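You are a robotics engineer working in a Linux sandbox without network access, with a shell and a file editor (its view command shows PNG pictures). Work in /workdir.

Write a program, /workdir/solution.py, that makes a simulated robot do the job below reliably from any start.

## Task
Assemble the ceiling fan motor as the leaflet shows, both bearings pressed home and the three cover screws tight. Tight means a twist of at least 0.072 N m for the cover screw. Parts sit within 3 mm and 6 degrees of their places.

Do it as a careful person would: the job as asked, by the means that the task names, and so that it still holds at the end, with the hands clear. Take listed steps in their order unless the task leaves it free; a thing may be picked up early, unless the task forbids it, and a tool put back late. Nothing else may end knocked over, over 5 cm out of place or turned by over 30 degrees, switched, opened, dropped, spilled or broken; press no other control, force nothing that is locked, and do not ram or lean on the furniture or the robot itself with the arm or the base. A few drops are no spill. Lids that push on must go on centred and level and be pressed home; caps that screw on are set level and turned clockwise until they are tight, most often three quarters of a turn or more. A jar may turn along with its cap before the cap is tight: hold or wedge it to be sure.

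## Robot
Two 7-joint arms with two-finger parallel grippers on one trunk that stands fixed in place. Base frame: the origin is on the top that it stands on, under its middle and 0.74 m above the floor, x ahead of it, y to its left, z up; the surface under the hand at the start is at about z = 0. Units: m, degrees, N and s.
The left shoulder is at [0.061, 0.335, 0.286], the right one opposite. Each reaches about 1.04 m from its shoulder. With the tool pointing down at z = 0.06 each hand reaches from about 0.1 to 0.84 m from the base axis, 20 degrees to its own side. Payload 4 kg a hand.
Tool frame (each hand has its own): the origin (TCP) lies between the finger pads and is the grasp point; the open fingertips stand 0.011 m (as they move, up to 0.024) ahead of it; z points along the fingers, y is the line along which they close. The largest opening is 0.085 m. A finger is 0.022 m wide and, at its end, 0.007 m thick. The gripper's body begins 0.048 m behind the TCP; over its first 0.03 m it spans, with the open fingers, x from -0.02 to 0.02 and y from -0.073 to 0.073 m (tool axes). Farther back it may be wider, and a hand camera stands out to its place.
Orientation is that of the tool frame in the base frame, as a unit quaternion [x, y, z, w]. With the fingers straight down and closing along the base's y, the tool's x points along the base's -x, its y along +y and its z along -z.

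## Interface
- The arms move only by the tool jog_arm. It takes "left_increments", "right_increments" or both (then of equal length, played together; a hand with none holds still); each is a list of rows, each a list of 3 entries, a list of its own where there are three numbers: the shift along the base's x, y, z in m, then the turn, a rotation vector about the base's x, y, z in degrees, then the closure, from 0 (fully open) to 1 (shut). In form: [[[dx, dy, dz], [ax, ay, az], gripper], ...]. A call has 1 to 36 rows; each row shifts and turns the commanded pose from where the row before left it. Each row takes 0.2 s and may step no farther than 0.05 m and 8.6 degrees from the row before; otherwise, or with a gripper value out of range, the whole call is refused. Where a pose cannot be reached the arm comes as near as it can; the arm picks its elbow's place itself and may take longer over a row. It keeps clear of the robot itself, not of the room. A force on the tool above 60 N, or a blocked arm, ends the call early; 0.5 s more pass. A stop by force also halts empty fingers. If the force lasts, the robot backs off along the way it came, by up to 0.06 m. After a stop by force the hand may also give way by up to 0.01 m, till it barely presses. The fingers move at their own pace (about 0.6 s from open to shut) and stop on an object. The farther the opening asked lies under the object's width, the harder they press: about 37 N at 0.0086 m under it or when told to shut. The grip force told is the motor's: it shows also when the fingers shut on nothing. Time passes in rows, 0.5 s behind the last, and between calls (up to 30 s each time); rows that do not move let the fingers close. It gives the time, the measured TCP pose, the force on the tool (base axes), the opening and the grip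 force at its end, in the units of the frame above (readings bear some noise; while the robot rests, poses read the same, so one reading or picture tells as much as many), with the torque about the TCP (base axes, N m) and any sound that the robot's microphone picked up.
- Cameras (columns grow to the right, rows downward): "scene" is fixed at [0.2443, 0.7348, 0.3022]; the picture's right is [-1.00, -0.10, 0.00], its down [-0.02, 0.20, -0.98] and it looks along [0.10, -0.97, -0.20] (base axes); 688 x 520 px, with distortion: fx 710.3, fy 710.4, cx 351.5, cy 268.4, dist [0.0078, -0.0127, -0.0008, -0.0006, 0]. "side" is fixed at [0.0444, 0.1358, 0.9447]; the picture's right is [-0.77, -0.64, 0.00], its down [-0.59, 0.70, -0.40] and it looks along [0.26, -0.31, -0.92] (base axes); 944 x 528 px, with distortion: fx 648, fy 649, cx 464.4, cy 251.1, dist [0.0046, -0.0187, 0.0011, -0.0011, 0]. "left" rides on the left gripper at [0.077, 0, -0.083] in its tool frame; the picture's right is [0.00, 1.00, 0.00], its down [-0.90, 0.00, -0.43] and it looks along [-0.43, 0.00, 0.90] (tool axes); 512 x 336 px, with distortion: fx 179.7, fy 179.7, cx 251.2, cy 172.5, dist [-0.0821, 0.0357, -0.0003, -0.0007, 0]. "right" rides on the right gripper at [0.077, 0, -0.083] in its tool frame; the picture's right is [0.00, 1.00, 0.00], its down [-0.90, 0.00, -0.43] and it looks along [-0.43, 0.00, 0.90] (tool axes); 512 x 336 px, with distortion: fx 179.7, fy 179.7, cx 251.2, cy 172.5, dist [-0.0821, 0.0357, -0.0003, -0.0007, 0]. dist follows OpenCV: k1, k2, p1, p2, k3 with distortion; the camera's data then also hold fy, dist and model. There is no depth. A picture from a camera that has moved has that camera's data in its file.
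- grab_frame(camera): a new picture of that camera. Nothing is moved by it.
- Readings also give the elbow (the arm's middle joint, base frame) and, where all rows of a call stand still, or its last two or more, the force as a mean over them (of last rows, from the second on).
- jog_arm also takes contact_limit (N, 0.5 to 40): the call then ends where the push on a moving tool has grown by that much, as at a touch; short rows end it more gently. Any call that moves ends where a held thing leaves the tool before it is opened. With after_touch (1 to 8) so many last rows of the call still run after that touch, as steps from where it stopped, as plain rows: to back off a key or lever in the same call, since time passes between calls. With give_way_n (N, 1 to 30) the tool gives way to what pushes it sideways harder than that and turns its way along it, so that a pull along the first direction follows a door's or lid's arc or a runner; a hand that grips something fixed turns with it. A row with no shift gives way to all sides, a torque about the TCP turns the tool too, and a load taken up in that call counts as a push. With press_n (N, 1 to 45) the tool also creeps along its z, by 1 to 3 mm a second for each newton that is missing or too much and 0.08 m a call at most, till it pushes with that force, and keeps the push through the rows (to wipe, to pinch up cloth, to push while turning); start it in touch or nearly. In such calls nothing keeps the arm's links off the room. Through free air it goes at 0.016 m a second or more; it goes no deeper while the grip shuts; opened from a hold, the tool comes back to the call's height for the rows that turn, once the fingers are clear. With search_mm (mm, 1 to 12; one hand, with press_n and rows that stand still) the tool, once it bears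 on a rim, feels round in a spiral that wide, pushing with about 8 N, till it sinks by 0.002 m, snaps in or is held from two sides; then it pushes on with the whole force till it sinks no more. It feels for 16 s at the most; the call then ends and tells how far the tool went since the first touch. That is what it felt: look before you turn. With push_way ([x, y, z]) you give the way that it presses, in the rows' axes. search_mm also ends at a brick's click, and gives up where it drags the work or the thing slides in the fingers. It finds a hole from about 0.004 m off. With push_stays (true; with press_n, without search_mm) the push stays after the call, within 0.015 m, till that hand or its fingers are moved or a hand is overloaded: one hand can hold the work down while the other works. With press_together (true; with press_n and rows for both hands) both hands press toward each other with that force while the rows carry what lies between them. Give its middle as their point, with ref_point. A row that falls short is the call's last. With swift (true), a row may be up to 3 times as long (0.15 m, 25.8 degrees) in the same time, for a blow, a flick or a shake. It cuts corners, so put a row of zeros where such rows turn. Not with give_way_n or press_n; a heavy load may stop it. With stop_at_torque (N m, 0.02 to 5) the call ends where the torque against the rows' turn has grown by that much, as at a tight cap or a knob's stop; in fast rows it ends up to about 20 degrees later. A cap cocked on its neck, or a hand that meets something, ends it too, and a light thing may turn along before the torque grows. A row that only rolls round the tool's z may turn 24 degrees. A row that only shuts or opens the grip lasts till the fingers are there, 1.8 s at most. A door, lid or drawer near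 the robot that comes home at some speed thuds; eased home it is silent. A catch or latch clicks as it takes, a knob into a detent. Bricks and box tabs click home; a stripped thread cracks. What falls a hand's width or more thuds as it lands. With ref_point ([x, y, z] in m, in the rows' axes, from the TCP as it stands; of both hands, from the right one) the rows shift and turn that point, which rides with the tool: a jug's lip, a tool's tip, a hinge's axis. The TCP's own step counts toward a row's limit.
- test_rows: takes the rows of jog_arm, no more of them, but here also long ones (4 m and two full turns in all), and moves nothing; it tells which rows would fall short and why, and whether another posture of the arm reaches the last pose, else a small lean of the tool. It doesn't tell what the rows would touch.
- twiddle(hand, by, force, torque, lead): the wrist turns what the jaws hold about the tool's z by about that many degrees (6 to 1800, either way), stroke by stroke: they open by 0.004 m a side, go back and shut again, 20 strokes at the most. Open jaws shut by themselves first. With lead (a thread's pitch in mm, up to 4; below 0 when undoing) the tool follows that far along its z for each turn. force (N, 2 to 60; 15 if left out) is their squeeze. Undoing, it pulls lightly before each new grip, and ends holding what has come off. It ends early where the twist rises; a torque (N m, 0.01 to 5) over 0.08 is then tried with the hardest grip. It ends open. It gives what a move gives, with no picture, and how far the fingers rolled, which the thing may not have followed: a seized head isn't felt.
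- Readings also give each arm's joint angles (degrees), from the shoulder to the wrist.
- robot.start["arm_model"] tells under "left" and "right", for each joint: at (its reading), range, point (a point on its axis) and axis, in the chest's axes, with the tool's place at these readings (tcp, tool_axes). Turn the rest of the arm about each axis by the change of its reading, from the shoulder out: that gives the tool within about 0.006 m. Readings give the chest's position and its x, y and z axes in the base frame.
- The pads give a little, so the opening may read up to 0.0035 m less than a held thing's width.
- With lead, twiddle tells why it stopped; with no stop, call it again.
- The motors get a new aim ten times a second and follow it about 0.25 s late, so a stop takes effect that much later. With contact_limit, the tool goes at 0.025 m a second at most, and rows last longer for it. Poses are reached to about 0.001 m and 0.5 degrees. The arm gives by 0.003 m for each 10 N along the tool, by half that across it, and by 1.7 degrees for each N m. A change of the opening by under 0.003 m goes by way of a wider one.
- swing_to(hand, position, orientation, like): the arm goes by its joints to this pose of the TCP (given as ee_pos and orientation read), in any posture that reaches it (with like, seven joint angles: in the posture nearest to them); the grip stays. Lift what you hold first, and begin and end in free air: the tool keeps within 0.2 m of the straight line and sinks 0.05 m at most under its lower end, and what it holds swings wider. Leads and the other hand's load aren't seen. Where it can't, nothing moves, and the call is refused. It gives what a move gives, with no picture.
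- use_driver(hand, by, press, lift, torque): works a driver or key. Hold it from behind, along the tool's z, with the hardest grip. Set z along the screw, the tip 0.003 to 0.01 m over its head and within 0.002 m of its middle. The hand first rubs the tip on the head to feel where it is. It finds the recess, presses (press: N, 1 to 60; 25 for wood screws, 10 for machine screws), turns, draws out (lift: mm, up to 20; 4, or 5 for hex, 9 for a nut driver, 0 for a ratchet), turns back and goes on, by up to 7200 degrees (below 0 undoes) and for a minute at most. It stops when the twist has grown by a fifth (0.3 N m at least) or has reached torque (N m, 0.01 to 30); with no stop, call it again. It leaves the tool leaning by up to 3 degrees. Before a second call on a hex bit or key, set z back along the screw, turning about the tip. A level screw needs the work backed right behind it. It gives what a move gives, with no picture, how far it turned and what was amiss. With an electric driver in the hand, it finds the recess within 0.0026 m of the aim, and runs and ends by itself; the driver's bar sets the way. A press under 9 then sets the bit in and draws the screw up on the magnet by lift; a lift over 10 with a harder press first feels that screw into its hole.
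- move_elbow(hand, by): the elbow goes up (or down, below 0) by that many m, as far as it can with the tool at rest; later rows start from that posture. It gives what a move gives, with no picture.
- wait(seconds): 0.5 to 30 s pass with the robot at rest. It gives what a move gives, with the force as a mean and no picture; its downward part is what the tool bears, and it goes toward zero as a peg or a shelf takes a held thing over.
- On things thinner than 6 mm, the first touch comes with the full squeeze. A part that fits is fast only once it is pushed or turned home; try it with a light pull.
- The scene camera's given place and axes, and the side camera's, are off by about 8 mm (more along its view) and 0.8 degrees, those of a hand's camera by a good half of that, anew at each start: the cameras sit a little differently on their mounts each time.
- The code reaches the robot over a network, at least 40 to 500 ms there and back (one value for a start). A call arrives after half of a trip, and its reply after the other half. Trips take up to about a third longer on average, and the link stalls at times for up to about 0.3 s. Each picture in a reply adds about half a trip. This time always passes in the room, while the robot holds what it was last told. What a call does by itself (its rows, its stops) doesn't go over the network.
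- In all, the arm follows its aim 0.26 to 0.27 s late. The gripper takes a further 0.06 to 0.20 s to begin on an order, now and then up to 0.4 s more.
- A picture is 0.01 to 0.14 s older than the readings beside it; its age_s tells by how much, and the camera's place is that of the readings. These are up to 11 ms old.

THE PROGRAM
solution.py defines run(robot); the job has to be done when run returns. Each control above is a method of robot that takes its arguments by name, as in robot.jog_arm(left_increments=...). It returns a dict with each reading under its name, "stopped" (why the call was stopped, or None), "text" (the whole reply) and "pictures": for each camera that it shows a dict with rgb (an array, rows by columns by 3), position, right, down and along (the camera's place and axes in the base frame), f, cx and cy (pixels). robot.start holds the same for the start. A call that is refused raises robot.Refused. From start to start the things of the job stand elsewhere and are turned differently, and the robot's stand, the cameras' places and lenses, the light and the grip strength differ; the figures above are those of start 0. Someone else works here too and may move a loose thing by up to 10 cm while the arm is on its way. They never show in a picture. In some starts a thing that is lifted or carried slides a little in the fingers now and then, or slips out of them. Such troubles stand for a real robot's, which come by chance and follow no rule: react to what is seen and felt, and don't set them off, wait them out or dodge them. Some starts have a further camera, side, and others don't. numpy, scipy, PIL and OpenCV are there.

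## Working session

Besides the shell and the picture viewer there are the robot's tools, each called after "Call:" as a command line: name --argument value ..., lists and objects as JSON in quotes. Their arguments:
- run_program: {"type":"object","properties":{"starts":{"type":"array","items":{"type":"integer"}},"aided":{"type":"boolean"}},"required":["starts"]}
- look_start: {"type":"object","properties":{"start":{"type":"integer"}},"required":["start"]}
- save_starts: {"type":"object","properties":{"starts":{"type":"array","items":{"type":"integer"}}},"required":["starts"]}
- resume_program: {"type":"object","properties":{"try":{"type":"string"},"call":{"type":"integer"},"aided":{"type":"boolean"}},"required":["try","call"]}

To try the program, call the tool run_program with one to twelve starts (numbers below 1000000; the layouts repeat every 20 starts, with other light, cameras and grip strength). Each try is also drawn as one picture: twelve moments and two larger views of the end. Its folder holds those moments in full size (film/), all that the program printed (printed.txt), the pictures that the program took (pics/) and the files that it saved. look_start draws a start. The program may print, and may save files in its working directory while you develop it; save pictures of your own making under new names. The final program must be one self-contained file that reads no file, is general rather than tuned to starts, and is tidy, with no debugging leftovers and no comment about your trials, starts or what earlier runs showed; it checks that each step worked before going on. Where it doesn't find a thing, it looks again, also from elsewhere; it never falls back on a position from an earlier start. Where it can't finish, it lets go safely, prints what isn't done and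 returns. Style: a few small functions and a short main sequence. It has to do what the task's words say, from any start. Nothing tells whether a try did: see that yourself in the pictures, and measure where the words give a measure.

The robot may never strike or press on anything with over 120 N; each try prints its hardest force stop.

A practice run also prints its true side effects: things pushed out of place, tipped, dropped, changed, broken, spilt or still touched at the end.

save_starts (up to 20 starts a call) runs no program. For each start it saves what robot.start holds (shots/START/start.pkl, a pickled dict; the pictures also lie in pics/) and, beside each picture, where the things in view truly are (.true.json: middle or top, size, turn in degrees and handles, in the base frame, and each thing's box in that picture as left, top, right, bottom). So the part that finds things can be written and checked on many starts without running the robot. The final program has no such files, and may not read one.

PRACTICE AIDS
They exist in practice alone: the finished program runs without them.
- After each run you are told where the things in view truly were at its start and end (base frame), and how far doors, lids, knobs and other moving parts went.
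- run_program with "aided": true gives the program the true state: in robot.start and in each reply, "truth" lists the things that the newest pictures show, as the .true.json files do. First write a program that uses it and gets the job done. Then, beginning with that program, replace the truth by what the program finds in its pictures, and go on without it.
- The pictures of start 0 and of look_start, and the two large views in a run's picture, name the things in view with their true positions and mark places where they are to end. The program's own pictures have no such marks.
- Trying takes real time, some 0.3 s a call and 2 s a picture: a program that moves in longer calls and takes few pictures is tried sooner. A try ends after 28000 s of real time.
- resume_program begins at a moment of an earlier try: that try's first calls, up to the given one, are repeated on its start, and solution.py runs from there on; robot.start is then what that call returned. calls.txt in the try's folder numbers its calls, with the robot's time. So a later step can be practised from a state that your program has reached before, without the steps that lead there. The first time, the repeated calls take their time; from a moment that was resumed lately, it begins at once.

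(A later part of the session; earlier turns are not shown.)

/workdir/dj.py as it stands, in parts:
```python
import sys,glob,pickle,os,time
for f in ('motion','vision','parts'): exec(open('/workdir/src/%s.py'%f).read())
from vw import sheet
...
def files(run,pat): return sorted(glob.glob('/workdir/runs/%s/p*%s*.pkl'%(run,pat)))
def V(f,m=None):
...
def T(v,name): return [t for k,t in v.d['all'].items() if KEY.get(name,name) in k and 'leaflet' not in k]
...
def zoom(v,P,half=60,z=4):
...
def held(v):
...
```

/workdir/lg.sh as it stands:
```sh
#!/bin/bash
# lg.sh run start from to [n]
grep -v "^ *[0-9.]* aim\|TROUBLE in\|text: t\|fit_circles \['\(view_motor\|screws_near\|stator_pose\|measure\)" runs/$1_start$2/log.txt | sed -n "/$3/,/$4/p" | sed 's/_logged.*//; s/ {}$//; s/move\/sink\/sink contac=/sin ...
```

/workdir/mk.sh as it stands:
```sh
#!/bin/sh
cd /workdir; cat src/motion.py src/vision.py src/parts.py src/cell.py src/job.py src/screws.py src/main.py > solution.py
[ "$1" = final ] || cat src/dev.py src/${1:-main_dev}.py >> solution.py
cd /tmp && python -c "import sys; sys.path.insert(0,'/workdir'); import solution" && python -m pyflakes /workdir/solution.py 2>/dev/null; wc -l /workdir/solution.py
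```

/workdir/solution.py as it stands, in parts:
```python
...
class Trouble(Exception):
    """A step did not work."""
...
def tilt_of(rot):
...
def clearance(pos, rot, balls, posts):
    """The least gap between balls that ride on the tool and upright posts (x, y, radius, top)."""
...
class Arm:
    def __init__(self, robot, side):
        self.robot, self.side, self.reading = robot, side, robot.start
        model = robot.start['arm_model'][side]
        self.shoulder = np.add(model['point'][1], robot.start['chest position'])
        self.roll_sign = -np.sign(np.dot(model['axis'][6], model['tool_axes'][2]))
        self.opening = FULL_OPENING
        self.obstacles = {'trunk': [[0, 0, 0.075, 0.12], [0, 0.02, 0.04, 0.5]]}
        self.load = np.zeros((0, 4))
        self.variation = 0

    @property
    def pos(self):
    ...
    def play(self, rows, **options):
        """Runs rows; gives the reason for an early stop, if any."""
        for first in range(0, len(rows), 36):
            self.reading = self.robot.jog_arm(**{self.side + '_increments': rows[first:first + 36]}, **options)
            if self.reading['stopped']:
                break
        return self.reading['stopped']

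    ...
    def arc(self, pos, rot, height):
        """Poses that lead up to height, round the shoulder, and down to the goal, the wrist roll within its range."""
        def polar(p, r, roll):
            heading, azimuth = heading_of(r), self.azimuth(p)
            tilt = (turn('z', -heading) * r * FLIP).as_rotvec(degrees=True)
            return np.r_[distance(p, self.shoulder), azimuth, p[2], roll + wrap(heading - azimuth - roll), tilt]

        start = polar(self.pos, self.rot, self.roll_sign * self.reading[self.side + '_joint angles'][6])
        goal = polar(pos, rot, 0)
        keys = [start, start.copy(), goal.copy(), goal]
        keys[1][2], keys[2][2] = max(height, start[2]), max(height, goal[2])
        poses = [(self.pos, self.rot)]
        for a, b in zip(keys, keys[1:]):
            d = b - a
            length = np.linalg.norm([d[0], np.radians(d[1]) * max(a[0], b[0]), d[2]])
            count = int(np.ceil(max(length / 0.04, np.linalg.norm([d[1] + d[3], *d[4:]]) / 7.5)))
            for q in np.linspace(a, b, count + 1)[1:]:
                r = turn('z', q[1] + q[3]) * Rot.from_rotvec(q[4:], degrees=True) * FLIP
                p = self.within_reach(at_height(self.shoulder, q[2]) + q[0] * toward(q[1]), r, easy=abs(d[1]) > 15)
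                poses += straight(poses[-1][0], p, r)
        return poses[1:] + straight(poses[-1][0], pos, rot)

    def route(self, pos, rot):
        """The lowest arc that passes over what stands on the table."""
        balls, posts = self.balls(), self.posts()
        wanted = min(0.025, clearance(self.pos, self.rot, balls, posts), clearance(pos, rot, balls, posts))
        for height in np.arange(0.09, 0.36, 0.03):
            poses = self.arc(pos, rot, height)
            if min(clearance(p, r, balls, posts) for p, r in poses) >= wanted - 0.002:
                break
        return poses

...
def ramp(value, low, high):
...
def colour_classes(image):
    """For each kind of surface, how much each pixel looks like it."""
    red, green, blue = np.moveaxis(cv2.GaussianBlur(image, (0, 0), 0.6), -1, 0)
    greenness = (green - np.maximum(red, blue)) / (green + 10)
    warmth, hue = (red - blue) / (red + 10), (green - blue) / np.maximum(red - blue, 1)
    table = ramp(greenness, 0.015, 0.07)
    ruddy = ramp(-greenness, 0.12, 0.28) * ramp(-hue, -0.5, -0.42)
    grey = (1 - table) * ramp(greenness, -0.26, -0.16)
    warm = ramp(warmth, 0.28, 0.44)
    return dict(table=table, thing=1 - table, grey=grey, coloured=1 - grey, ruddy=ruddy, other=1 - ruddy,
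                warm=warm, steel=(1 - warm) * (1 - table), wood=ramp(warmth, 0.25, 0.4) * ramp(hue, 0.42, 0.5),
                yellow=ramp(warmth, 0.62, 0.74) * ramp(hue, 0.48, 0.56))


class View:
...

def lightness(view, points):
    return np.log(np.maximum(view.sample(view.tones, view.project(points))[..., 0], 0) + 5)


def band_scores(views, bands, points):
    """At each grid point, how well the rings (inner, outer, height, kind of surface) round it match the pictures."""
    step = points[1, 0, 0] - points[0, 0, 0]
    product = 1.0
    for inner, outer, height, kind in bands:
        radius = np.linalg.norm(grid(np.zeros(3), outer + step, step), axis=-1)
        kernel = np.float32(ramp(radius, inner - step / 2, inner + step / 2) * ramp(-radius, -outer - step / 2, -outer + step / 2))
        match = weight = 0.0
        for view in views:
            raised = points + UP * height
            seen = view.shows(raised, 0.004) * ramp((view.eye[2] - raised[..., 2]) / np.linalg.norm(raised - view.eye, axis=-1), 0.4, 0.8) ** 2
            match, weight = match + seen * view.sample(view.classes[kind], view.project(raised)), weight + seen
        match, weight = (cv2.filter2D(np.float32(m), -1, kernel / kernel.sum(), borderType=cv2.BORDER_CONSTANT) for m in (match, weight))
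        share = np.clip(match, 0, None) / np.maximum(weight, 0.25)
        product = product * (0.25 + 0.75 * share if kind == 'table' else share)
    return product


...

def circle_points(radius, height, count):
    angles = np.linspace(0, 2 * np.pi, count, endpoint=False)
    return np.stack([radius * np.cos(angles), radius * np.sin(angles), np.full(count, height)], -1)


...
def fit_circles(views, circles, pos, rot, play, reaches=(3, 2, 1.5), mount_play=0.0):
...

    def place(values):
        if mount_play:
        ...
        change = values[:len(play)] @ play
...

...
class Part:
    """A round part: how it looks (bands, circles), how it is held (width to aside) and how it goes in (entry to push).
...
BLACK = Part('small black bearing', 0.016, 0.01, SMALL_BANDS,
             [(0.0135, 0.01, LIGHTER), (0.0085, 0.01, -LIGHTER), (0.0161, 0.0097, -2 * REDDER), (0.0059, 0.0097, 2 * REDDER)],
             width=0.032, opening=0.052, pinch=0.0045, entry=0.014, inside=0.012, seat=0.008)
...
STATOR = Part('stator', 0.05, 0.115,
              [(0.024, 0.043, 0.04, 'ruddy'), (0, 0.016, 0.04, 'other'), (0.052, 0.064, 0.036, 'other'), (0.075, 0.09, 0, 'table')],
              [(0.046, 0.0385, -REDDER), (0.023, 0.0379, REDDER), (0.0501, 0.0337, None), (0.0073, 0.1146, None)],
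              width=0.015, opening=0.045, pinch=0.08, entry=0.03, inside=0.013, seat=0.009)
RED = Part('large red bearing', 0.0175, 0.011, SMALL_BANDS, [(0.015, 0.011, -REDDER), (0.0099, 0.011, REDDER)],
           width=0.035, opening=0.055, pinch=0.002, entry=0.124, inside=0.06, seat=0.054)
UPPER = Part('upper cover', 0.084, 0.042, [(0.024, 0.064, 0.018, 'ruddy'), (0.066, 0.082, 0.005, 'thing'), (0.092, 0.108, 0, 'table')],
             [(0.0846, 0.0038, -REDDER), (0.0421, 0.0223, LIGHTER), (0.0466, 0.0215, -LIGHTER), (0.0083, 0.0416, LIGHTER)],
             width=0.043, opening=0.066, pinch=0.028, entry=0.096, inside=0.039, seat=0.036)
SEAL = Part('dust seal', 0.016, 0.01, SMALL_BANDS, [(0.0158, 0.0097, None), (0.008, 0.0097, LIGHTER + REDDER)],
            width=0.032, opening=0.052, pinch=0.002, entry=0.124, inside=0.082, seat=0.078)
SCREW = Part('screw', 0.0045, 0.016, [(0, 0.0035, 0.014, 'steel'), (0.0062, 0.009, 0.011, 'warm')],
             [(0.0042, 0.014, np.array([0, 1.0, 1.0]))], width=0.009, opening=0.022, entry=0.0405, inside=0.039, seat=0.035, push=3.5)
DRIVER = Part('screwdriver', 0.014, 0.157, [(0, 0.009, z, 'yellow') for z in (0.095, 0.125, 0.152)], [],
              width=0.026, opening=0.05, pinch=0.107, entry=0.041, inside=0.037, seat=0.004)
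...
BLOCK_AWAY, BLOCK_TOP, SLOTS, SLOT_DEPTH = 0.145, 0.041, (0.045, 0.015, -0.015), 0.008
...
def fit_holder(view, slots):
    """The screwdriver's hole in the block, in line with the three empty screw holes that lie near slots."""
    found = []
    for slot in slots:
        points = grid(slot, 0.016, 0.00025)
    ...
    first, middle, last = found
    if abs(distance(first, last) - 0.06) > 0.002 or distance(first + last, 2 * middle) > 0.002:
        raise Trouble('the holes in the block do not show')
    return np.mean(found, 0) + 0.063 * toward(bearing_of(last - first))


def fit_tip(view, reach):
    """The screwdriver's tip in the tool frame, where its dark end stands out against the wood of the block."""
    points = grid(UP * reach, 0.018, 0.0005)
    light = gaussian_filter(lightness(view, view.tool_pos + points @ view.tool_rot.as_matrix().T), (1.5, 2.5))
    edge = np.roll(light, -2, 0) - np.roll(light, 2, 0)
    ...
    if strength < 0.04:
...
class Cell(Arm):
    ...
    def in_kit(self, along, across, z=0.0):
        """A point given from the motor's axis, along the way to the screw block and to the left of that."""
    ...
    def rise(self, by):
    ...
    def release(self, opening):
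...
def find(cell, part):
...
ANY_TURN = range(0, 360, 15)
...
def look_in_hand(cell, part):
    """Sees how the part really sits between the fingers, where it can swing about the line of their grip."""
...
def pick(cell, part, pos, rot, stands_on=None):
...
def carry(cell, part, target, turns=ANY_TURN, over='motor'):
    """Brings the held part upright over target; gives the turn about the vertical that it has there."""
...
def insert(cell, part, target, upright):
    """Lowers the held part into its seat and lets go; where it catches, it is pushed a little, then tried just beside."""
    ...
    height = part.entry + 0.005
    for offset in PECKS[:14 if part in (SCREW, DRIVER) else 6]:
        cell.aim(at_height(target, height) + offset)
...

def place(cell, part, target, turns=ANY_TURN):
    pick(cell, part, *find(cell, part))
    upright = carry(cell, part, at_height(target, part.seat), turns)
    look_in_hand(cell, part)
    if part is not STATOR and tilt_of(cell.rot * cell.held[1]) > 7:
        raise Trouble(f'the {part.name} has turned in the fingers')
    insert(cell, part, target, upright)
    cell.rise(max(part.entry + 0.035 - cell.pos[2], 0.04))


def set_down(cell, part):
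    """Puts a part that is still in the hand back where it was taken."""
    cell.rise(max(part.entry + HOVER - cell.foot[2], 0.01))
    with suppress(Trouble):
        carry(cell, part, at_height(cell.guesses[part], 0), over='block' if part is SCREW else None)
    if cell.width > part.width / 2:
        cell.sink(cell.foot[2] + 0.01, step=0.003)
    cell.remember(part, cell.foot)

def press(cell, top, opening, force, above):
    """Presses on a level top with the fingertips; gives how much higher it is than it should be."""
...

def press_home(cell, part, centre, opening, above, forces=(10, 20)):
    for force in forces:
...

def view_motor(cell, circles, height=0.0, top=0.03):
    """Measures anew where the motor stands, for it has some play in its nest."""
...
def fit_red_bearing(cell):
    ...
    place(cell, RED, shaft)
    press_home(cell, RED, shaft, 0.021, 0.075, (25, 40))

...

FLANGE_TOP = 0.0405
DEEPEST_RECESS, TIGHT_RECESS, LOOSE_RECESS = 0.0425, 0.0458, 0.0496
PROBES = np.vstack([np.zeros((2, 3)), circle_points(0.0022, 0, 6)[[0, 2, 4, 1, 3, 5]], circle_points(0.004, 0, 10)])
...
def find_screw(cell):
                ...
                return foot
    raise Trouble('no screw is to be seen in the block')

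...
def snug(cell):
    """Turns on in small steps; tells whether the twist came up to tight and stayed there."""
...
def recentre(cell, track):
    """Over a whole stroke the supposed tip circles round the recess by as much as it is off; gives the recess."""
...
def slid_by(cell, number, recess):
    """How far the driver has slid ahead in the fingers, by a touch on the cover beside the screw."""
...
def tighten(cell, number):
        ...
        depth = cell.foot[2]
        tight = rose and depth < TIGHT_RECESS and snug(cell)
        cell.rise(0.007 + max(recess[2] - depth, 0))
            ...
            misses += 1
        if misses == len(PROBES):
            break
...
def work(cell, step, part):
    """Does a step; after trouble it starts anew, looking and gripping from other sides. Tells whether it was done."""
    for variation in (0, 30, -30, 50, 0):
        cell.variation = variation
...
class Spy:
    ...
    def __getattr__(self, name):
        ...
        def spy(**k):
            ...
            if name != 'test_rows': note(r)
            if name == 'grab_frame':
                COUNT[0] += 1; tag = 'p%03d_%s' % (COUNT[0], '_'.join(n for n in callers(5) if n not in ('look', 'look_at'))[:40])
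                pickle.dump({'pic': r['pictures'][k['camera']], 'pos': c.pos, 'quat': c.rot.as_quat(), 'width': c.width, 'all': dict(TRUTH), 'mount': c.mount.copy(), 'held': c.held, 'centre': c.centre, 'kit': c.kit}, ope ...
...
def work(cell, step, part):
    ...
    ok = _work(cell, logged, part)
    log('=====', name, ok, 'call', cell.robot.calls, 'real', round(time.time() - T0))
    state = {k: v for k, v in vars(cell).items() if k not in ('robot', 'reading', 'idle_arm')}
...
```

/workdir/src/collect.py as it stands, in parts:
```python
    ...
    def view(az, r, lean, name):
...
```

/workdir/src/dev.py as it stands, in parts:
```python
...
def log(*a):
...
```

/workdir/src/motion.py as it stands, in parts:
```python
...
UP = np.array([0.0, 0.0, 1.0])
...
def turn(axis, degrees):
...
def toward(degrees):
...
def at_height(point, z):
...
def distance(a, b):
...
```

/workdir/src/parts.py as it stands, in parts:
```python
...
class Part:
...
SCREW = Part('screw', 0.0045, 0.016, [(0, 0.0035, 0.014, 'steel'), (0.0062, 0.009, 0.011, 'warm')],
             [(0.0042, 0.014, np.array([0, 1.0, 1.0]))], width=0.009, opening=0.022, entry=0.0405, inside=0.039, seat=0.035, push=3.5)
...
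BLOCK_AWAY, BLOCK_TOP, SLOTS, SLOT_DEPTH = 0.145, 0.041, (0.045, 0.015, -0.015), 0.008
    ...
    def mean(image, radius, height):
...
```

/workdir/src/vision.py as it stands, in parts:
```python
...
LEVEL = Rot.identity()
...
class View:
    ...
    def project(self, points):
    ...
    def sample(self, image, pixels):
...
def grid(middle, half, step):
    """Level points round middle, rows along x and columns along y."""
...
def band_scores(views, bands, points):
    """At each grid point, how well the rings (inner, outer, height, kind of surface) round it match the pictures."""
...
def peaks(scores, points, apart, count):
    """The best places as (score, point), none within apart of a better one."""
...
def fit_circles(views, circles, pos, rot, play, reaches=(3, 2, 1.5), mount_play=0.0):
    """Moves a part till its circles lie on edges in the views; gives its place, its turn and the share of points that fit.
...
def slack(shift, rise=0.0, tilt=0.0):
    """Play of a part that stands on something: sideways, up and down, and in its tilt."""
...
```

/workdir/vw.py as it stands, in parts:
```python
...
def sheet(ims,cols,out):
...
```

```bash
cd /workdir && ./lg.sh 022 2 "===== press the red" "===== fit the upper" 140 170 | grep -v "#[0-9]* sink\|#[0-9]* p0" | head -90
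```

```text
 442.1 ===== press the red bearing home True call 339 real 618
 452.2 view_motor [ 0.3588 -0.379   0.    ] err [-0.2 -0.   0. ] tilt 0.0/0 yaws [-90.0, -79.0]
 452.2 hole_angle 59.93 off 0.10
 452.2 fit_circles ['view_shaft'] shift [-0.5 -0.3  0. ] tilt 0.7 q 0.27
 452.2 view_shaft shaft off [ 0.4  0.7 -0. ] holes 59.9 true [-90.0]
 456.1 find upper cover [ 0.4217 -0.1421  0.    ] err [-1.3 -0.1  0. ] tilt 0.0/0
 458.8 fit_circles ['pick'] shift [ 0.1 -0.2  0. ] tilt 0.0 q 0.92
 458.8 hole_angle 70.53 off 10.60
 471.6 close_on upper cover miss [-0.2  0.6 -0. ] w 0.0426 grip 37.0
 474.8 fit_circles ['look_in_hand'] shift [-0.1  0.4  0.8] tilt 0.2 q 0.77
 474.8 look_in_hand upper cover held [ 0.   0.  49.4] [-0.     0.009 -1.   ] w 0.0426 err [-0.6 -0.2  1. ] tilt 0.2/0
 474.8 pick upper cover hand roll 1 tilt 0
 482.1 fit_circles ['look_in_hand'] shift [-0.4  0.3  0.2] tilt 0.2 q 0.68
 482.1 look_in_hand upper cover held [-0.2 -0.4 49.3] [ 0.002  0.01  -1.   ] w 0.0426 err [-0.7 -0.8  0.4] tilt 0.2/0
 497.9    sunk: foot [ 0.3591 -0.3782  0.0409] F [0.6, -0.5, -3.0] T [0.01, -0.02, 0.02]
 499.4    sunk: foot [ 0.3587 -0.3784  0.0402] F [0.0, 0.0, -3.3] T [0.0, 0.02, -0.02]
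 504.3    sunk: foot [ 0.3603 -0.3781  0.0428] F [-2.5, -1.1, -2.4] T [0.01, 0.08, -0.03]
 505.9    sunk: foot [ 0.3605 -0.3785  0.0403] F [-4.5, -1.1, -1.6] T [-0.03, 0.05, -0.03]
 511.9    sunk: foot [ 0.3584 -0.3779  0.0406] F [1.4, -0.5, -3.7] T [-0.02, -0.01, -0.01]
 513.2    sunk: foot [ 0.3585 -0.3777  0.0404] F [1.7, -1.9, -2.6] T [-0.03, -0.04, 0.01]
 519.2    sunk: foot [ 0.3601 -0.3799  0.0401] F [-0.4, 1.9, -3.7] T [0.06, 0.02, 0.03]
 520.6    sunk: foot [ 0.3601 -0.3797  0.04  ] F [-0.7, 1.9, -3.1] T [-0.01, 0.02, 0.0]
 526.3    sunk: foot [ 0.359  -0.3774  0.0411] F [1.4, -2.9, -3.9] T [-0.02, -0.06, 0.03]
 527.7    sunk: foot [ 0.3591 -0.3775  0.0403] F [1.2, -1.5, -2.4] T [-0.11, -0.02, -0.03]
 532.9    sunk: foot [ 0.3591 -0.3796  0.0401] F [0.8, 1.4, -3.5] T [0.01, 0.02, 0.0]
 534.3    sunk: foot [ 0.3594 -0.3795  0.0401] F [-0.2, 0.2, -2.9] T [-0.02, -0.01, -0.02]
 535.1 insert TROUBLE the upper cover does not go in
 554.8    sunk: foot [ 0.4201 -0.1429  0.0075] F [-0.6, 0.0, -3.0] T [0.05, 0.02, 0.0]
 554.8 set_down upper cover
 569.2 view_motor [ 0.3592 -0.379   0.    ] err [-0.8  0.   0. ] tilt 0.0/0 yaws [-90.0, -67.0]
 569.2 hole_angle 60.23 off 0.30
 569.2 fit_circles ['view_shaft'] shift [ 1.  -1.3  0. ] tilt 0.9 q 0.26
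 569.2 view_shaft shaft off [ 0.6  0.6 -0. ] holes 60.2 true [-90.0]
 572.9 find upper cover [ 0.4194 -0.1426  0.    ] err [-0.6 -0.6  0. ] tilt 0.0/0
 575.5 fit_circles ['pick'] shift [ 0.1 -0.6  0. ] tilt 0.0 q 0.85
 575.5 hole_angle 83.00 off 22.77
 589.5 close_on upper cover miss [-0.5 -0.5  0.3] w 0.0420 grip 36.6
 592.7 fit_circles ['look_in_hand'] shift [-0.1 -0.7  0.5] tilt 0.2 q 0.77
 592.7 look_in_hand upper cover held [ 0.   0.1 50.2] [ 0.001  0.006 -1.   ] w 0.0420 err [-0.6 -1.   0.2] tilt 0.2/0
 592.7 pick upper cover hand roll 31 tilt 0
 600.0 fit_circles ['look_in_hand'] shift [-0.2  0.3  0.1] tilt 0.2 q 0.67
 600.0 look_in_hand upper cover held [ 0.  -0.3 50.1] [ 0.001  0.007 -1.   ] w 0.0420 err [-1.3 -0.7  0.1] tilt 0.2/0
 616.4    sunk: foot [ 0.3593 -0.3789  0.0365] F [-0.6, -0.1, -4.0] T [0.03, 0.05, 0.05]
 618.6 insert upper cover
 631.1 #489 rest/press/press_home press_=10 [0.3608, -0.3798, 0.1021] F [-1.9, 1.0, 10.3] T [0.02, -0.02, 0.01] w 0.0226 
 634.6 press excess 0.0001
 644.6 view_motor [ 0.3597 -0.3784  0.    ] err [-0.3  0.6  0. ] tilt 0.0/0 yaws [-90.0, -89.0]
 644.6 hole_angle 61.43 off 1.20
 648.9 fit_circles ['pick'] shift [-0.2 -0.1  0. ] tilt 0.0 q 0.67
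 648.9 hole_angle 61.20 off 0.97
 662.6 close_on upper cover miss [ 0.8 -0.1 -0. ] w 0.0424 grip 36.4
 665.8 fit_circles ['look_in_hand'] shift [ 0.  -0.   0.6] tilt 0.2 q 0.62
 665.8 look_in_hand upper cover held [-0.6 -0.2 49.7] [-0.001  0.004 -1.   ] w 0.0424 err [-1.1 -0.7  0.5] tilt 0.2/0
 665.8 pick upper cover hand roll 23 tilt 0
 684.6    sunk: foot [ 0.419  -0.1436  0.0009] F [0.3, -0.4, -2.6] T [0.02, -0.01, 0.01]
 684.6 set_down upper cover
 701.2 view_motor [ 0.3594 -0.3788  0.    ] err [-0.6  0.2  0. ] tilt 0.0/0 yaws [-90.0, -45.0]
 701.2 hole_angle 60.23 off 0.00
 701.2 fit_circles ['view_shaft'] shift [ 1.7 -0.7  0. ] tilt 0.5 q 0.26
 701.2 view_shaft shaft off [ 1.2  0.2 -0. ] holes 60.2 true [-90.0]
 704.9 find upper cover [ 0.4191 -0.1433  0.    ] err [-0.9 -0.3  0. ] tilt 0.0/0
 707.5 fit_circles ['pick'] shift [-0.4 -0.2  0. ] tilt 0.0 q 0.95
 707.5 hole_angle 105.15 off 44.92
 720.3 close_on upper cover miss [ 0.2 -1.  -0.7] w 0.0429 grip 36.4
 720.3 #556 move/rise/pick  [0.4204, -0.144, 0.0775] F [-0.3, -0.5, 0.3] T [-0.01, 0.0, 0.01] w 0.0003 row 8: the held thing left the tool
 722.4 pick TROUBLE the upper cover did not come up
 735.5 view_motor [ 0.3593 -0.3787  0.    ] err [-0.7  0.3  0. ] tilt 0.0/0 yaws [-90.0, -45.0]
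 735.5 hole_angle 60.27 off 0.03
 735.5 fit_circles ['view_shaft'] shift [ 1.  -1.9  0. ] tilt 1.3 q 0.26
 735.5 view_shaft shaft off [ 0.8  0.7 -0. ] holes 60.3 true [-90.0]
 739.5 find upper cover [ 0.4193 -0.1448  0.    ] err [-0.7 -0.8  0. ] tilt 0.0/0
 742.3 fit_circles ['pick'] shift [-0.1 -0.4  0. ] tilt 0.0 q 0.86
 742.3 hole_angle 105.17 off 44.90
 755.5 close_on upper cover miss [-0.4 -0.3  0.2] w 0.0424 grip 36.7
 758.8 fit_circles ['look_in_hand'] shift [-0.3 -1.  -0.2] tilt 2.2 q 0.07
 758.8 look_in_hand TROUBLE the upper cover has slid in the fingers
 758.8 pick TROUBLE the upper cover has slid in the fingers
 775.6 view_motor [ 0.3593 -0.3786  0.    ] err [-0.7  0.4  0. ] tilt 0.0/0 yaws [-90.0, -47.0]
 775.6 hole_angle 60.20 off -0.07
 775.6 fit_circles ['view_shaft'] shift [-0.3 -0.7  0. ] tilt 0.6 q 0.26
 775.6 view_shaft shaft off [ 0.2  0.4 -0. ] holes 60.2 true [-90.0]
 779.4 find upper cover [ 0.42   -0.1449  0.    ] err [-1.   0.1  0. ] tilt 0.0/0
 782.0 fit_circles ['pick'] shift [-0.3 -0.4  0. ] tilt 0.0 q 0.89
 782.0 hole_angle 103.10 off 42.90
 794.9 close_on upper cover miss [ 0.   0.4 -0.9] w 0.0421 grip 36.6
 798.0 fit_circles ['look_in_hand'] shift [0.7 0.8 0.7] tilt 0.2 q 0.80
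 798.0 look_in_hand upper cover held [ 1.1  0.  48.7] [-0.005  0.003 -1.   ] w 0.0421 err [-0.4 -0.7  0.9] tilt 0.2/0
 798.0 pick upper cover hand roll 1 tilt 0
 804.9 fit_circles ['look_in_hand'] shift [-0.3  0.6 -0.3] tilt 0.2 q 0.78
 804.9 look_in_hand upper cover held [ 0.7 -0.5 49. ] [-0.003  0.006 -1.   ] w 0.0421 err [-1.  -0.2  0.3] tilt 0.2/0
```

```bash
cd /workdir && cat > drops.py <<'EOF'
import glob,re,sys
for d in sorted(sum([glob.glob('runs/%s_*'%r) for r in sys.argv[1:]],[])):
    out=[]; last=None; n=0
    try: L=open(d+'/log.txt').read().split('\n')
    except: continue
    for i,l in enumerate(L):
        m=re.match(r' *([0-9.]+) (.*)',l)
        if not m: continue
        t=float(m[1]); s=m[2]
        k=re.match(r'close_on (.*) miss',s)
        if k: last=(t,k[1]); n+=1
        if 'left the tool' in s and s.startswith('#') or 'look_in_hand TROUBLE' in s:
            out.append('%s +%.1fs %s'%(last and last[1][:9],last and t-last[0] or 0,s.split(' ')[1][:22]))
    print(d[5:],n,out)
EOF
python drops.py 022; grep -h "heard" runs/022_*/log.txt | sed 's/^ *[0-9.]* #[0-9]* \([a-z_/]*\).*heard/\1/' | sort | uniq -c | sort -rn | head -20; for s in 2 26 30 31 35; do ./lg.sh 022 $s "===== put the" "===== fit the dust" 80 140 | grep "sunk\|heard\|view_motor \[\|excess" | cut -c1-100| head -9; done
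```

```text
022_start0 9 []
022_start18 9 []
022_start2 19 ['upper cov +0.0s move/rise/pick', 'upper cov +3.3s TROUBLE']
022_start23 1 ['small bla +8.6s TROUBLE']
022_start26 11 ['large red +52.2s move/rise/press']
022_start29 13 []
022_start30 12 ['small bla +3.7s travel/carry/place']
022_start31 12 []
022_start34 11 []
022_start35 12 ['large red +44.2s move/rise/press']
022_start36 14 ['rotor rin +4.0s travel/carry/place']
022_start8 13 []
     20 move/sink/sink': 'snap'}
      6 rest/press/press_home': 'pop'}
      4 move/rise/press': 'snap'}
      3 rest/press/press_home': 'snap'}
      3 move/sink/sink': 'pop'}
      3 move/rise/insert': 'snap'}
2539.3 view_motor [ 0.3605 -0.3791  0.    ] err [-0.5  0.9  0. ] tilt 0.0/0 yaws [-92.0, -93.0]
2577.0    sunk: foot [ 0.3604 -0.3805  0.122 ] F [0.1, -0.2, 0.5] T [0.0, 0.0, -0.01]
2578.4    sunk: foot [ 0.3605 -0.3803  0.122 ] F [-0.9, -0.5, 0.0] T [-0.02, 0.07, 0.0]
2584.4    sunk: foot [ 0.3613 -0.3794  0.1228] F [0.3, 0.0, -0.3] T [0.0, 0.0, -0.01]
2585.9    sunk: foot [ 0.3617 -0.3795  0.1229] F [-0.9, -0.2, 1.1] T [0.0, 0.04, 0.0]
2592.1    sunk: foot [ 0.3604 -0.3794  0.1217] F [-0.1, -0.3, -0.5] T [0.01, 0.03, -0.02]
2598.8    sunk: foot [ 0.3604 -0.3786  0.078 ] F [-1.6, -1.0, 5.8] T [-0.03, -0.01, -0.04]
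2617.5 press excess -0.0001
1896.4 view_motor [ 0.5227 -0.2966  0.    ] err [0.7 0.4 0. ] tilt 0.0/0 yaws [-46.0, -167.0]
1947.6    sunk: foot [ 0.5223 -0.2967  0.1213] F [-0.7, -0.6, -0.1] T [0.0, 0.04, -0.01]
1949.6    sunk: foot [ 0.5237 -0.2967  0.1213] F [-1.2, 0.9, -0.6] T [0.02, -0.02, -0.01]
1957.8    sunk: foot [ 0.5245 -0.2972  0.1226] F [-0.3, -0.8, 0.4] T [0.03, -0.01, 0.01]
1959.8    sunk: foot [ 0.5245 -0.2971  0.1226] F [-0.2, -0.4, 0.7] T [-0.02, 0.0, 0.02]
1968.5    sunk: foot [ 0.5217 -0.2965  0.1204] F [-0.6, -0.6, -0.6] T [-0.01, 0.0, 0.0]
1975.4    sunk: foot [ 0.5221 -0.2966  0.0771] F [-1.3, 0.2, 1.8] T [-0.02, 0.01, 0.0]
1996.8 press excess -0.0001
2050.1 view_motor [ 0.3605 -0.0798  0.    ] err [-0.5 -0.8  0. ] tilt 0.0/0 yaws [-90.0, 30.0]
2097.0    sunk: foot [ 0.3613 -0.0806  0.1219] F [0.0, 0.3, 0.2] T [-0.01, 0.01, -0.02]
2098.8    sunk: foot [ 0.3611 -0.0804  0.1217] F [1.1, 0.0, 1.2] T [0.03, 0.01, 0.01]
2112.4    sunk: foot [ 0.3619 -0.0789  0.0781] F [-0.5, 0.8, 0.5] T [0.02, 0.03, -0.01]
2130.3 press excess -0.0001
1840.3 view_motor [ 0.3604 -0.0799  0.    ] err [-0.6  0.1  0. ] tilt 0.0/0 yaws [-91.0, -91.0]
1889.7    sunk: foot [ 0.3608 -0.0784  0.1235] F [-0.3, 0.8, 0.1] T [-0.01, 0.01, 0.01]
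1891.7    sunk: foot [ 0.3613 -0.0782  0.1217] F [0.1, 0.2, -0.7] T [0.01, 0.02, 0.04]
1900.1    sunk: foot [ 0.3618 -0.0789  0.1214] F [0.0, -0.9, 0.1] T [-0.02, 0.01, -0.04]
1902.0    sunk: foot [ 0.3623 -0.0786  0.1209] F [0.1, 0.0, 0.4] T [-0.02, -0.01, 0.02]
1906.7    sunk: foot [ 0.3589 -0.0792  0.1235] F [-0.8, 0.1, 0.8] T [-0.03, 0.01, 0.0]
1909.6    sunk: foot [ 0.3593 -0.0798  0.1155] F [0.7, -0.8, 1.3] T [0.0, -0.05, -0.02]
1916.5    sunk: foot [ 0.3609 -0.0805  0.1156] F [-0.9, 0.7, 0.6] T [0.03, 0.02, -0.06]
1918.2    sunk: foot [ 0.3611 -0.0801  0.1153] F [-1.4, 0.5, 0.1] T [0.0, 0.01, 0.0]
2164.8 view_motor [ 0.3576 -0.0798  0.    ] err [-1.4  0.2  0. ] tilt 0.0/0 yaws [-90.0, 30.0]
2198.7    sunk: foot [ 0.3575 -0.0792  0.1224] F [0.2, -0.3, 0.3] T [-0.03, 0.02, 0.0]
2205.6    sunk: foot [ 0.3578 -0.0794  0.0784] F [-0.1, -0.7, 6.7] T [-0.11, 0.01, -0.04]
2223.0 press excess -0.0000
```

```bash
cd /workdir && python - <<'EOF'
import glob,re
for d in sorted(glob.glob('runs/022_*')):
    part=None; out=[]
    L=open(d+'/log.txt').read().split('\n')
    for i,l in enumerate(L):
        k=re.search(r'close_on (.*) miss',l)
        if k: part=k[1][-8:]
        if 'heard' in l:
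            z=re.search(r'\[[-0-9.]+, [-0-9.]+, ([-0-9.]+)\]',l)[1]
            f=re.search(r'sunk: foot \[ *\S+ +\S+ +([-0-9.]+)',L[i+1])
            out.append('%s:%s/%s@%s'%(part,re.search(r"heard': '(\w+)",l)[1],l.split()[2].split('/')[1],f[1] if f else 'tcp'+z))
    print(d[-7:],*out)
EOF
./lg.sh 022 31 "===== put the" "does not go in" 80 170 | grep "sunk\|heard\|look_in_hand d" | cut -c1-170; ./lg.sh 022 26 "close_on large red" "===== press the red" 80 200 | tail -12
```

```text
_start0  bearing:snap/sink@tcp0.0429  bearing:snap/sink@0.0548  bearing:pop/press@tcp0.0887
start18  bearing:snap/press@tcp0.0424  bearing:snap/sink@0.055
_start2  bearing:snap/sink@0.0082  bearing:snap/sink@0.0545  bearing:pop/press@tcp0.0888 er cover:snap/sink@tcp0.0995
start23
start26  bearing:snap/sink@tcp0.0433  bearing:snap/sink@tcp0.0896  bearing:pop/press@tcp0.0883  bearing:snap/rise@tcp0.0892
start29  bearing:snap/press@tcp0.0422  bearing:snap/sink@0.0538  bearing:pop/press@tcp0.089  bearing:snap/rise@tcp0.1506
start30  bearing:snap/sink@tcp0.0431  bearing:snap/sink@0.0543
start31  bearing:snap/sink@tcp0.0432  bearing:snap/sink@0.0543  bearing:pop/press@tcp0.0888  bearing:snap/rise@tcp0.153 ust seal:pop/sink@0.1224 ust seal:snap/rise@tcp0.153
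start34  bearing:snap/sink@tcp0.0429  bearing:snap/sink@tcp0.09 ust seal:pop/sink@0.1166 ust seal:snap/rise@tcp0.1435 ust seal:pop/sink@0.1161 ust seal:snap/rise@tcp0.1445
start35  bearing:snap/sink@tcp0.0427  bearing:snap/sink@tcp0.0895
start36  bearing:snap/press@tcp0.0424  bearing:snap/sink@0.0543  bearing:pop/press@tcp0.0891  bearing:snap/rise@tcp0.153
_start8  bearing:snap/sink@tcp0.0431  bearing:snap/sink@tcp0.09
1872.6 look_in_hand dust seal held [ 4.1 -0.  27.4] [-0.27   0.006 -0.963] w 0.0317 err [-2.  -1.1 -0.5] tilt 0.9/0
1879.6 look_in_hand dust seal held [ 3.4 -0.1 27.5] [-0.274  0.005 -0.962] w 0.0317 err [-2.1 -2.  -0.6] tilt 0.1/1
1889.7    sunk: foot [ 0.3608 -0.0784  0.1235] F [-0.3, 0.8, 0.1] T [-0.01, 0.01, 0.01]
1891.7    sunk: foot [ 0.3613 -0.0782  0.1217] F [0.1, 0.2, -0.7] T [0.01, 0.02, 0.04]
1900.1    sunk: foot [ 0.3618 -0.0789  0.1214] F [0.0, -0.9, 0.1] T [-0.02, 0.01, -0.04]
1902.0    sunk: foot [ 0.3623 -0.0786  0.1209] F [0.1, 0.0, 0.4] T [-0.02, -0.01, 0.02]
1906.7    sunk: foot [ 0.3589 -0.0792  0.1235] F [-0.8, 0.1, 0.8] T [-0.03, 0.01, 0.0]
1909.6    sunk: foot [ 0.3593 -0.0798  0.1155] F [0.7, -0.8, 1.3] T [0.0, -0.05, -0.02]
1916.5    sunk: foot [ 0.3609 -0.0805  0.1156] F [-0.9, 0.7, 0.6] T [0.03, 0.02, -0.06]
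1918.2    sunk: foot [ 0.3611 -0.0801  0.1153] F [-1.4, 0.5, 0.1] T [0.0, 0.01, 0.0]
1923.0    sunk: foot [ 0.3605 -0.079   0.1182] F [-0.4, -0.7, 0.1] T [-0.06, 0.01, 0.03]
1925.3    sunk: foot [ 0.3602 -0.0786  0.1153] F [-0.1, -0.1, -0.1] T [0.01, -0.03, 0.0]
1932.5    sunk: foot [ 0.3602 -0.0814  0.1164] F [1.1, 4.2, -3.2] T [0.07, -0.01, 0.02]
1934.6    sunk: foot [ 0.3603 -0.0814  0.1153] F [-0.4, 1.7, -0.1] T [0.04, -0.03, -0.02]
 421.7 pick large red bearing hand roll 6 tilt 7
 428.9 #265 p038_look_in_hand_place_fit_red_bearing_logge
 428.9 fit_circles ['look_in_hand'] shift [-0.6 -0.  -0.6] tilt 0.4 q 0.67
 428.9 look_in_hand large red bearing held [ 2.9  0.3 27.1] [-0.149  0.001 -0.989] w 0.0348 err [-0.8 -0.3  0.3] tilt 0.4/0
 443.7 #271 sink 3.5 [0.5238, -0.2957, 0.0821] F [0.6, -0.8, 0.7] T [-0.03, -0.03, 0.0] w 0.0348 row 16: touch
 447.9    sunk: foot [ 0.523  -0.2957  0.0548] F [0.6, -0.8, 0.7] T [-0.03, -0.03, 0.0]
 451.1 insert large red bearing
 464.8 #283 sink 3 [0.5227, -0.2957, 0.0896] F [0.8, -0.7, 0.1] T [0.03, -0.02, 0.0] w 0.0216 row 8: touch {'heard': 'snap'}
 467.3 #284 rest/press/press_home press_=25 [0.524, -0.2962, 0.0883] F [-4.8, -0.6, 22.9] T [-0.03, 0.22, -0.02] w 0.0229  {'heard': 'pop'}
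 470.1 #285 move/rise/press  [0.5233, -0.2962, 0.0892] F [-0.4, -0.3, 1.4] T [0.02, 0.01, 0.02] w 0.0207 row 3: the held thing left the tool {'heard': 'snap'}
 471.4 press excess -0.0007
 471.4 ===== press the red bearing home True call 285 real 626
```

```bash
cd /workdir && cat > t22.py <<'EOF'
from dj import *
ims=[]
for run,ns in (('022_start8',(53,54,55)),('017_start26',None)):
    fs=files(run,'find_screw')
    for f in fs[-3:]:
        v=V(f); t=T(v,'screw'); c=v.d['centre']+0.145*toward(v.d['kit'])+UP*0.045
        ims.append(zoom(v,c,55,4)[0])
        P=v.d['centre']+0.145*toward(v.d['kit'])-0.015*toward(v.d['kit']+90); P[2]=0.033
        pts=grid(P,0.02,0.0005); sc=band_scores([v],SCREW.bands,pts)*(np.linalg.norm(pts-P,axis=-1)<0.011)
        print(v.tag,[(round(float(s),2),np.round(1000*(p-P),1)[:2],round(fit_circles([v],SCREW.circles,p,LEVEL,slack(0.001),(2,1.5,1.5))[2],2)) for s,p in peaks(sc,pts,0.008,2)])
sheet(ims,3,'v/a.png')
EOF
python t22.py
```

```text
start8 p053_find_screw_ [(0.26, array([2. , 1.5]), np.float64(0.95)), (0.0, array([-4., -5.]), 0.0)]
start8 p054_find_screw_ [(0.25, array([1.5, 2. ]), np.float64(0.77)), (0.0, array([ 4.5, -5.5]), 0.0)]
start8 p055_find_screw_ [(0.45, array([2. , 1.5]), np.float64(0.96)), (0.0, array([-6.5, -2.5]), 0.0)]
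tart26 p069_find_screw_ [(0.98, array([ 2.5, -6. ]), np.float64(0.69)), (0.13, array([-3.,  0.]), 0.0)]
tart26 p073_find_screw_ [(0.71, array([ 3. , -6.5]), np.float64(0.34)), (0.01, array([-4. , -2.5]), 0.0)]
tart26 p074_find_screw_ [(0.89, array([ 4., -6.]), np.float64(0.62)), (0.01, array([ -3., -10.]), 0.0)]
```

View /workdir/v/a.png

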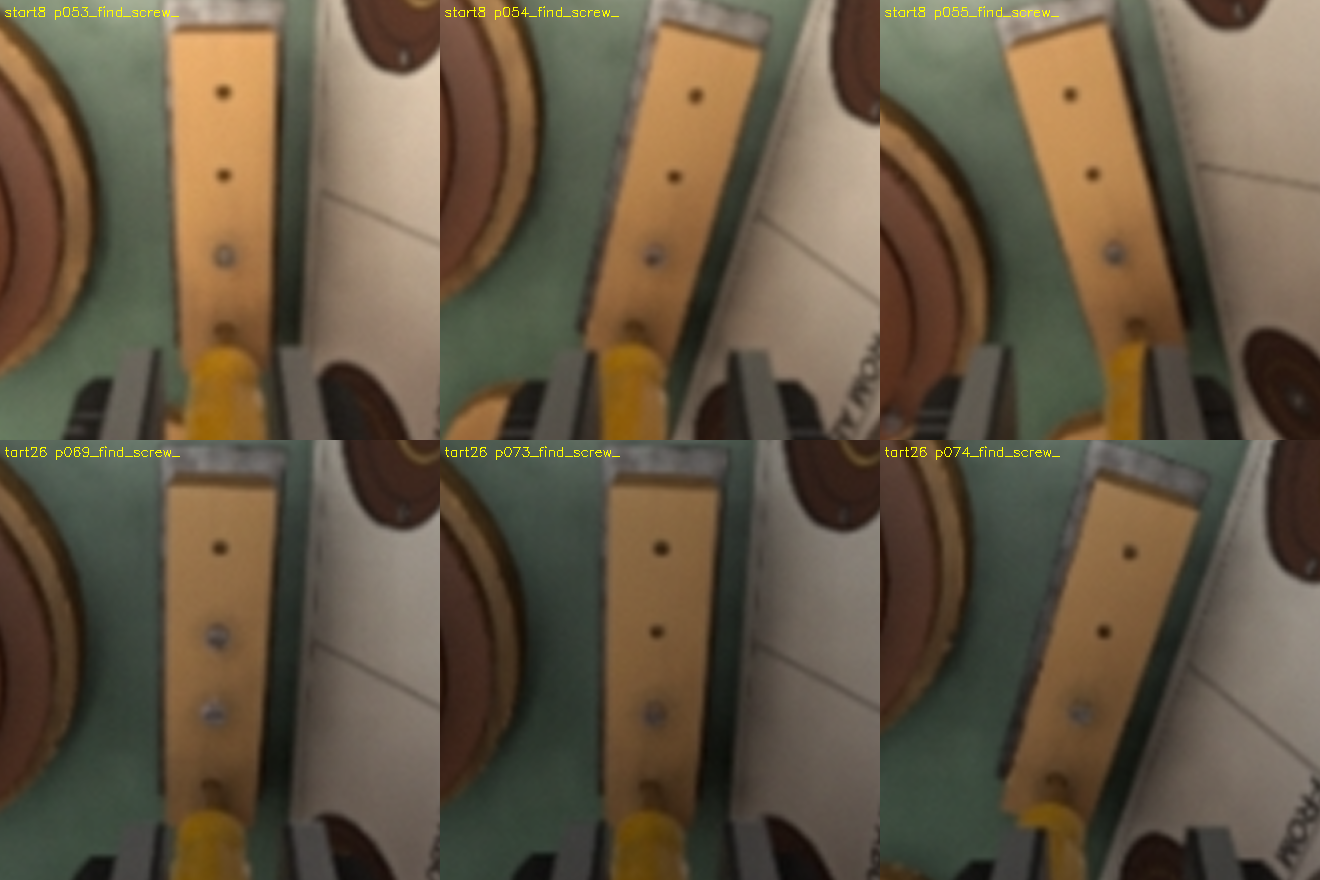

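```bash
cd /workdir && cat > t22.py <<'EOF'
from dj import *
pres,emp,e1,e2=[],[],[],[]
for run in ('015_*','017_*','022_*'):
  for f in files(run,'find_screw'):
    v=V(f); ts=[np.array(t['centre']) for t in T(v,'screw') if t['tilt']<20 and abs(t['centre'][2]-0.041)<0.0015]
    lying=[np.array(t['centre']) for t in T(v,'screw') if t['tilt']>=20]
    r,g,b=np.moveaxis(v.image,-1,0); W=(r-b)/(r+10)
    for slot in SLOTS:
        P=v.d['centre']+0.145*toward(v.d['kit'])+slot*toward(v.d['kit']+90); P[2]=0.047
        if any(distance(t,P)<0.015 for t in lying): continue
        pts=grid(P,0.02,0.0005); w=v.sample(W,v.project(pts))
        dip=gaussian_filter(w,9)-gaussian_filter(w,4)
        s,p=peaks(dip*(np.linalg.norm(pts-P,axis=-1)<0.011),pts,0,1)[0]
        t=[t for t in ts if distance(t,P)<0.013]
        if t:
            q=fit_circles([v],SCREW.circles,at_height(p,0.033),LEVEL,slack(0.001),(2,1.5,1.5))
            R=turn('z',-v.d['kit'])
            pres.append(s); e1.append(R.apply(p-t[0])[:2]*1000); e2.append(R.apply(q[0]-t[0])[:2]*1000)
        else:
            emp.append(s)
            if s>0.045: print(v.tag,slot,s,np.round(1000*(p-P),1))
print(len(pres),np.percentile(pres,[0,1,5,50]),len(emp),np.percentile(emp,[50,95,99,100]))
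for e in (e1,e2): e=np.array(e); print(e.mean(0),e.std(0),abs(e).max(0))
EOF
python t22.py
```

```text
211 [0.0769 0.0826 0.1007 0.1481] 113 [0.009  0.0141 0.0148 0.0153]
[ 0.1197 -0.0974] [0.654  0.8749] [2.1264 3.7239]
[-0.0749  0.0069] [0.5891 0.7748] [2.0067 5.2166]
```

```bash
cd /workdir && cat > ed.py <<'EOF'
def sub(path, old, new, count=1):
    path = '/workdir/src/%s.py' % path
    s = open(path).read()
    assert old in s, (path, old)
    open(path, 'w').write(s.replace(old, new, count))
def between(path, a, b, new):
    path = '/workdir/src/%s.py' % path
    s = open(path).read()
    i = s.index(a); j = s.index(b, i) if b else len(s)
    open(path, 'w').write(s[:i] + new + s[j:])
EOF
python - <<'EOF'
from ed import *
sub('vision', '''    warm = ramp(warmth, 0.28, 0.44)
''', '')
sub('vision', "warm=warm, steel=(1 - warm) * (1 - table), wood=", "warmth=warmth, light=np.log(image.mean(-1) + 5), wood=")
between('vision', 'def lightness', 'def band_scores', '')
sub('vision', '''def circle_points(''', '''def spot_near(view, kind, middle, size):
    """The depth and place of the deepest dip of about that size in a kind of colour, close to middle and on its level."""
    points = grid(middle, 0.02, 0.00025)
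    image = view.sample(view.classes[kind], view.project(points))
    dips = gaussian_filter(image, size / 0.00011) - gaussian_filter(image, size / 0.00025)
    return peaks(dips * (np.linalg.norm(points - middle, axis=-1) < 0.011), points, 0, 1)[0]


def circle_points(''')
between('parts', "SCREW = Part(", "DRIVER = Part(", '''SCREW = Part('screw', 0.0045, 0.016, [], [(0.0042, 0.014, np.array([0, 1.0, 1.0]))],
             width=0.009, opening=0.022, entry=0.0405, inside=0.039, seat=0.035, push=3.5)
''')
between('parts', "    found = []\n    for slot in slots:", "    if abs(distance(first, last)", "    first, middle, last = (spot_near(view, 'light', slot, 0.00125)[1] for slot in slots)\n")
sub('parts', "return np.mean(found, 0) + 0.063", "return (first + middle + last) / 3 + 0.063")
sub('parts', "light = gaussian_filter(lightness(view, view.tool_pos + points @ view.tool_rot.as_matrix().T), (1.5, 2.5))",
    "pixels = view.project(view.tool_pos + points @ view.tool_rot.as_matrix().T)\n    light = gaussian_filter(view.sample(view.classes['light'], pixels), (1.5, 2.5))")
sub('parts', "entry=0.124, inside=0.06, seat=0.054", "entry=0.124, inside=0.118, seat=0.054")
sub('parts', "entry=0.124, inside=0.082, seat=0.078", "entry=0.124, inside=0.118, seat=0.078")
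sub('parts', "entry=0.096, inside=0.039", "entry=0.096, inside=0.042")

between('screws', "    for slot in SLOTS:\n        for guess", "    raise Trouble('no screw is", '''    for slot in SLOTS:
        paleness, head = spot_near(view, 'warmth', cell.in_kit(BLOCK_AWAY, slot, BLOCK_TOP - SLOT_DEPTH + 0.014), 0.002)
        if paleness > 0.04:
            cell.guesses[SCREW] = fit_circles([view], SCREW.circles, head - UP * 0.014, LEVEL, slack(0.001), (2, 1.5, 1.5))[0]
            return cell.guesses[SCREW]
''')
sub('screws', "FLANGE_TOP = 0.0405", "FLANGE_TOP = 0.0429")
sub('screws', "= 0.0425, 0.0458, 0.0496", "= 0.0435, 0.0458, 0.0496")
between('screws', "        tight = rose and depth", "        if misses == len(PROBES)", '''        if rose and FLANGE_TOP - 0.0005 < depth < TIGHT_RECESS and snug(cell):
            return cell.rise(0.035)
        cell.rise(0.007 + max(recess[2] - depth, 0))
        slid = 0
        if misses % 4 == 0 and not (len(track) == 4 and -0.0017 < depth - recess[2] < -0.0002):
            slid = slid_by(cell, number, recess)
            recess[2] += max(-slid, 0)
        if len(track) > 1 and DEEPEST_RECESS < depth - slid < recess[2] - 0.0002:
            recess, misses = at_height(recentre(cell, track), depth - slid), 0
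        elif abs(slid) < 0.001:
            misses += 1
''')

between('motion', "        wanted = min(0.025", "        return poses\n", '''        wanted = np.clip(min(clearance(self.pos, self.rot, balls, posts), clearance(pos, rot, balls, posts)) - 0.002, 0.012, 0.023)
        for height in np.arange(0.09, 0.36, 0.03):
            poses = self.arc(pos, rot, height)
            if all(clearance(p, r, balls, posts) >= wanted for p, r in poses if min(distance(p, self.pos), distance(p, pos)) > 0.005):
                break
''')
sub('motion', "        self.variation = 0\n", "        self.variation, self.sound = 0, None\n")
sub('motion', "            if self.reading['stopped']:\n                break\n", "            self.sound = self.reading.get('heard') or self.sound\n            if self.reading['stopped']:\n                break\n")

sub('job', "PECKS[:14 if part in (SCREW, DRIVER) else 6]", "PECKS[:14 if part in (SCREW, DRIVER) else 8]")
between('job', "def place(", "def set_down", '''def place(cell, part, target, turns=ANY_TURN):
    """Fetches a part and sets it in. If it slips out right over its seat, pressing will show whether it fell in."""
    pick(cell, part, *find(cell, part))
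    cell.sound = None
    try:
        upright = carry(cell, part, at_height(target, part.seat), turns)
        look_in_hand(cell, part)
        if part is not STATOR and tilt_of(cell.rot * cell.held[1]) > 7:
            raise Trouble(f'the {part.name} has turned in the fingers')
        insert(cell, part, target, upright)
    except Trouble:
        if cell.width > part.width / 2 or distance(cell.foot, target) > 0.01:
            raise
        cell.release(part.opening)
    cell.rise(max(part.entry + 0.035 - cell.pos[2], 0.04))


''')
between('job', "def press_home(", "def view_motor", '''def press_home(cell, part, centre, opening, above, forces=(10, 20, 20)):
    """Presses till the part stands at its height; a bearing also snaps as it takes."""
    for force in forces:
        home = abs(press(cell, at_height(centre, part.seat + part.height), opening, force, above)) < 0.0016
        if home and (part not in (BLACK, RED) or cell.sound == 'snap'):
            return
    if not home:
        raise Trouble(f'the {part.name} does not go home')


''')
sub('job', "press_home(cell, RED, shaft, 0.021, 0.075, (25, 40))", "press_home(cell, RED, shaft, 0.021, 0.075, (10, 25, 10))")
sub('main', "(0, 30, -30, 50, 0)", "(0, 30, -30, 50, 0, 15, -15, -50)")

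sub('dev', "            if name == 'grab_frame':\n", "            if name in ('wait', 'grab_frame') and r.get('heard'): log('#%d' % self.calls, name, \"[0, 0, 0] {'heard': '%s'}\" % r['heard'])\n            if name == 'grab_frame':\n")
sub('dev', "    log('=====', name, ok,", "    log('=====', name, ok, cell.sound,")
EOF
./mk.sh; python lint.py solution.py | grep -v "unused local"; cat > t23.py <<'EOF'
from dj import *
for f in files('022_*','take_driver')[:14]:
    v=V(f); k=v.d['kit']; c=v.d['centre']
    try: h=fit_holder(v,[at_height(c,BLOCK_TOP)+0.145*toward(k)+s*toward(k+90) for s in SLOTS]); print(np.round(1000*(h-T(v,'screwdriver')[0]['centre'])[:2],1),end=' ')
    except Trouble as e: print('X',end=' ')
for f in files('022_*','feel_tip')[:14]:
    v=V(f)
    try: print(np.round(1000*fit_tip(v,v.d['held'][0][2]),1),end=' ')
    except Trouble as e: print('X',end=' ')
EOF
python t23.py
```

```text
1343 /workdir/solution.py
unused globals ['functools', 'partial', 'restore', 'set_screw', 'show', 'tighten']
[-2.1  0.4] [0.6 0.2] [-0.4  0.2] [1.  1.2] [0.6 1.1] [0.5 0.1] [-0.   1.4] [0.7 2.5] [-0.4  0.4] [-28.4 -13.6] [-28.5 -14. ] [-28.6 -13.7] [-28.5 -13.8] [-0.1 -0.5] [  0.   -0.1 129.2] [ -0.5  -0.6 131. ] [  1.    0.4 129.6] [  2.   -1.1 137.4] [ -0.5   0.4 129.7] [  0.5  -1.1 148. ] [  1.5  -0.1 140.2] [  4.   -1.1 150.2] [  1.5  -0.1 129.6] [  1.   -1.1 129.5] [ -1.   -0.1 130.5] [ -0.5  -0.6 130.8] [ -0.5   0.9 130.3] [  0.   -0.6 130.3] 
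```

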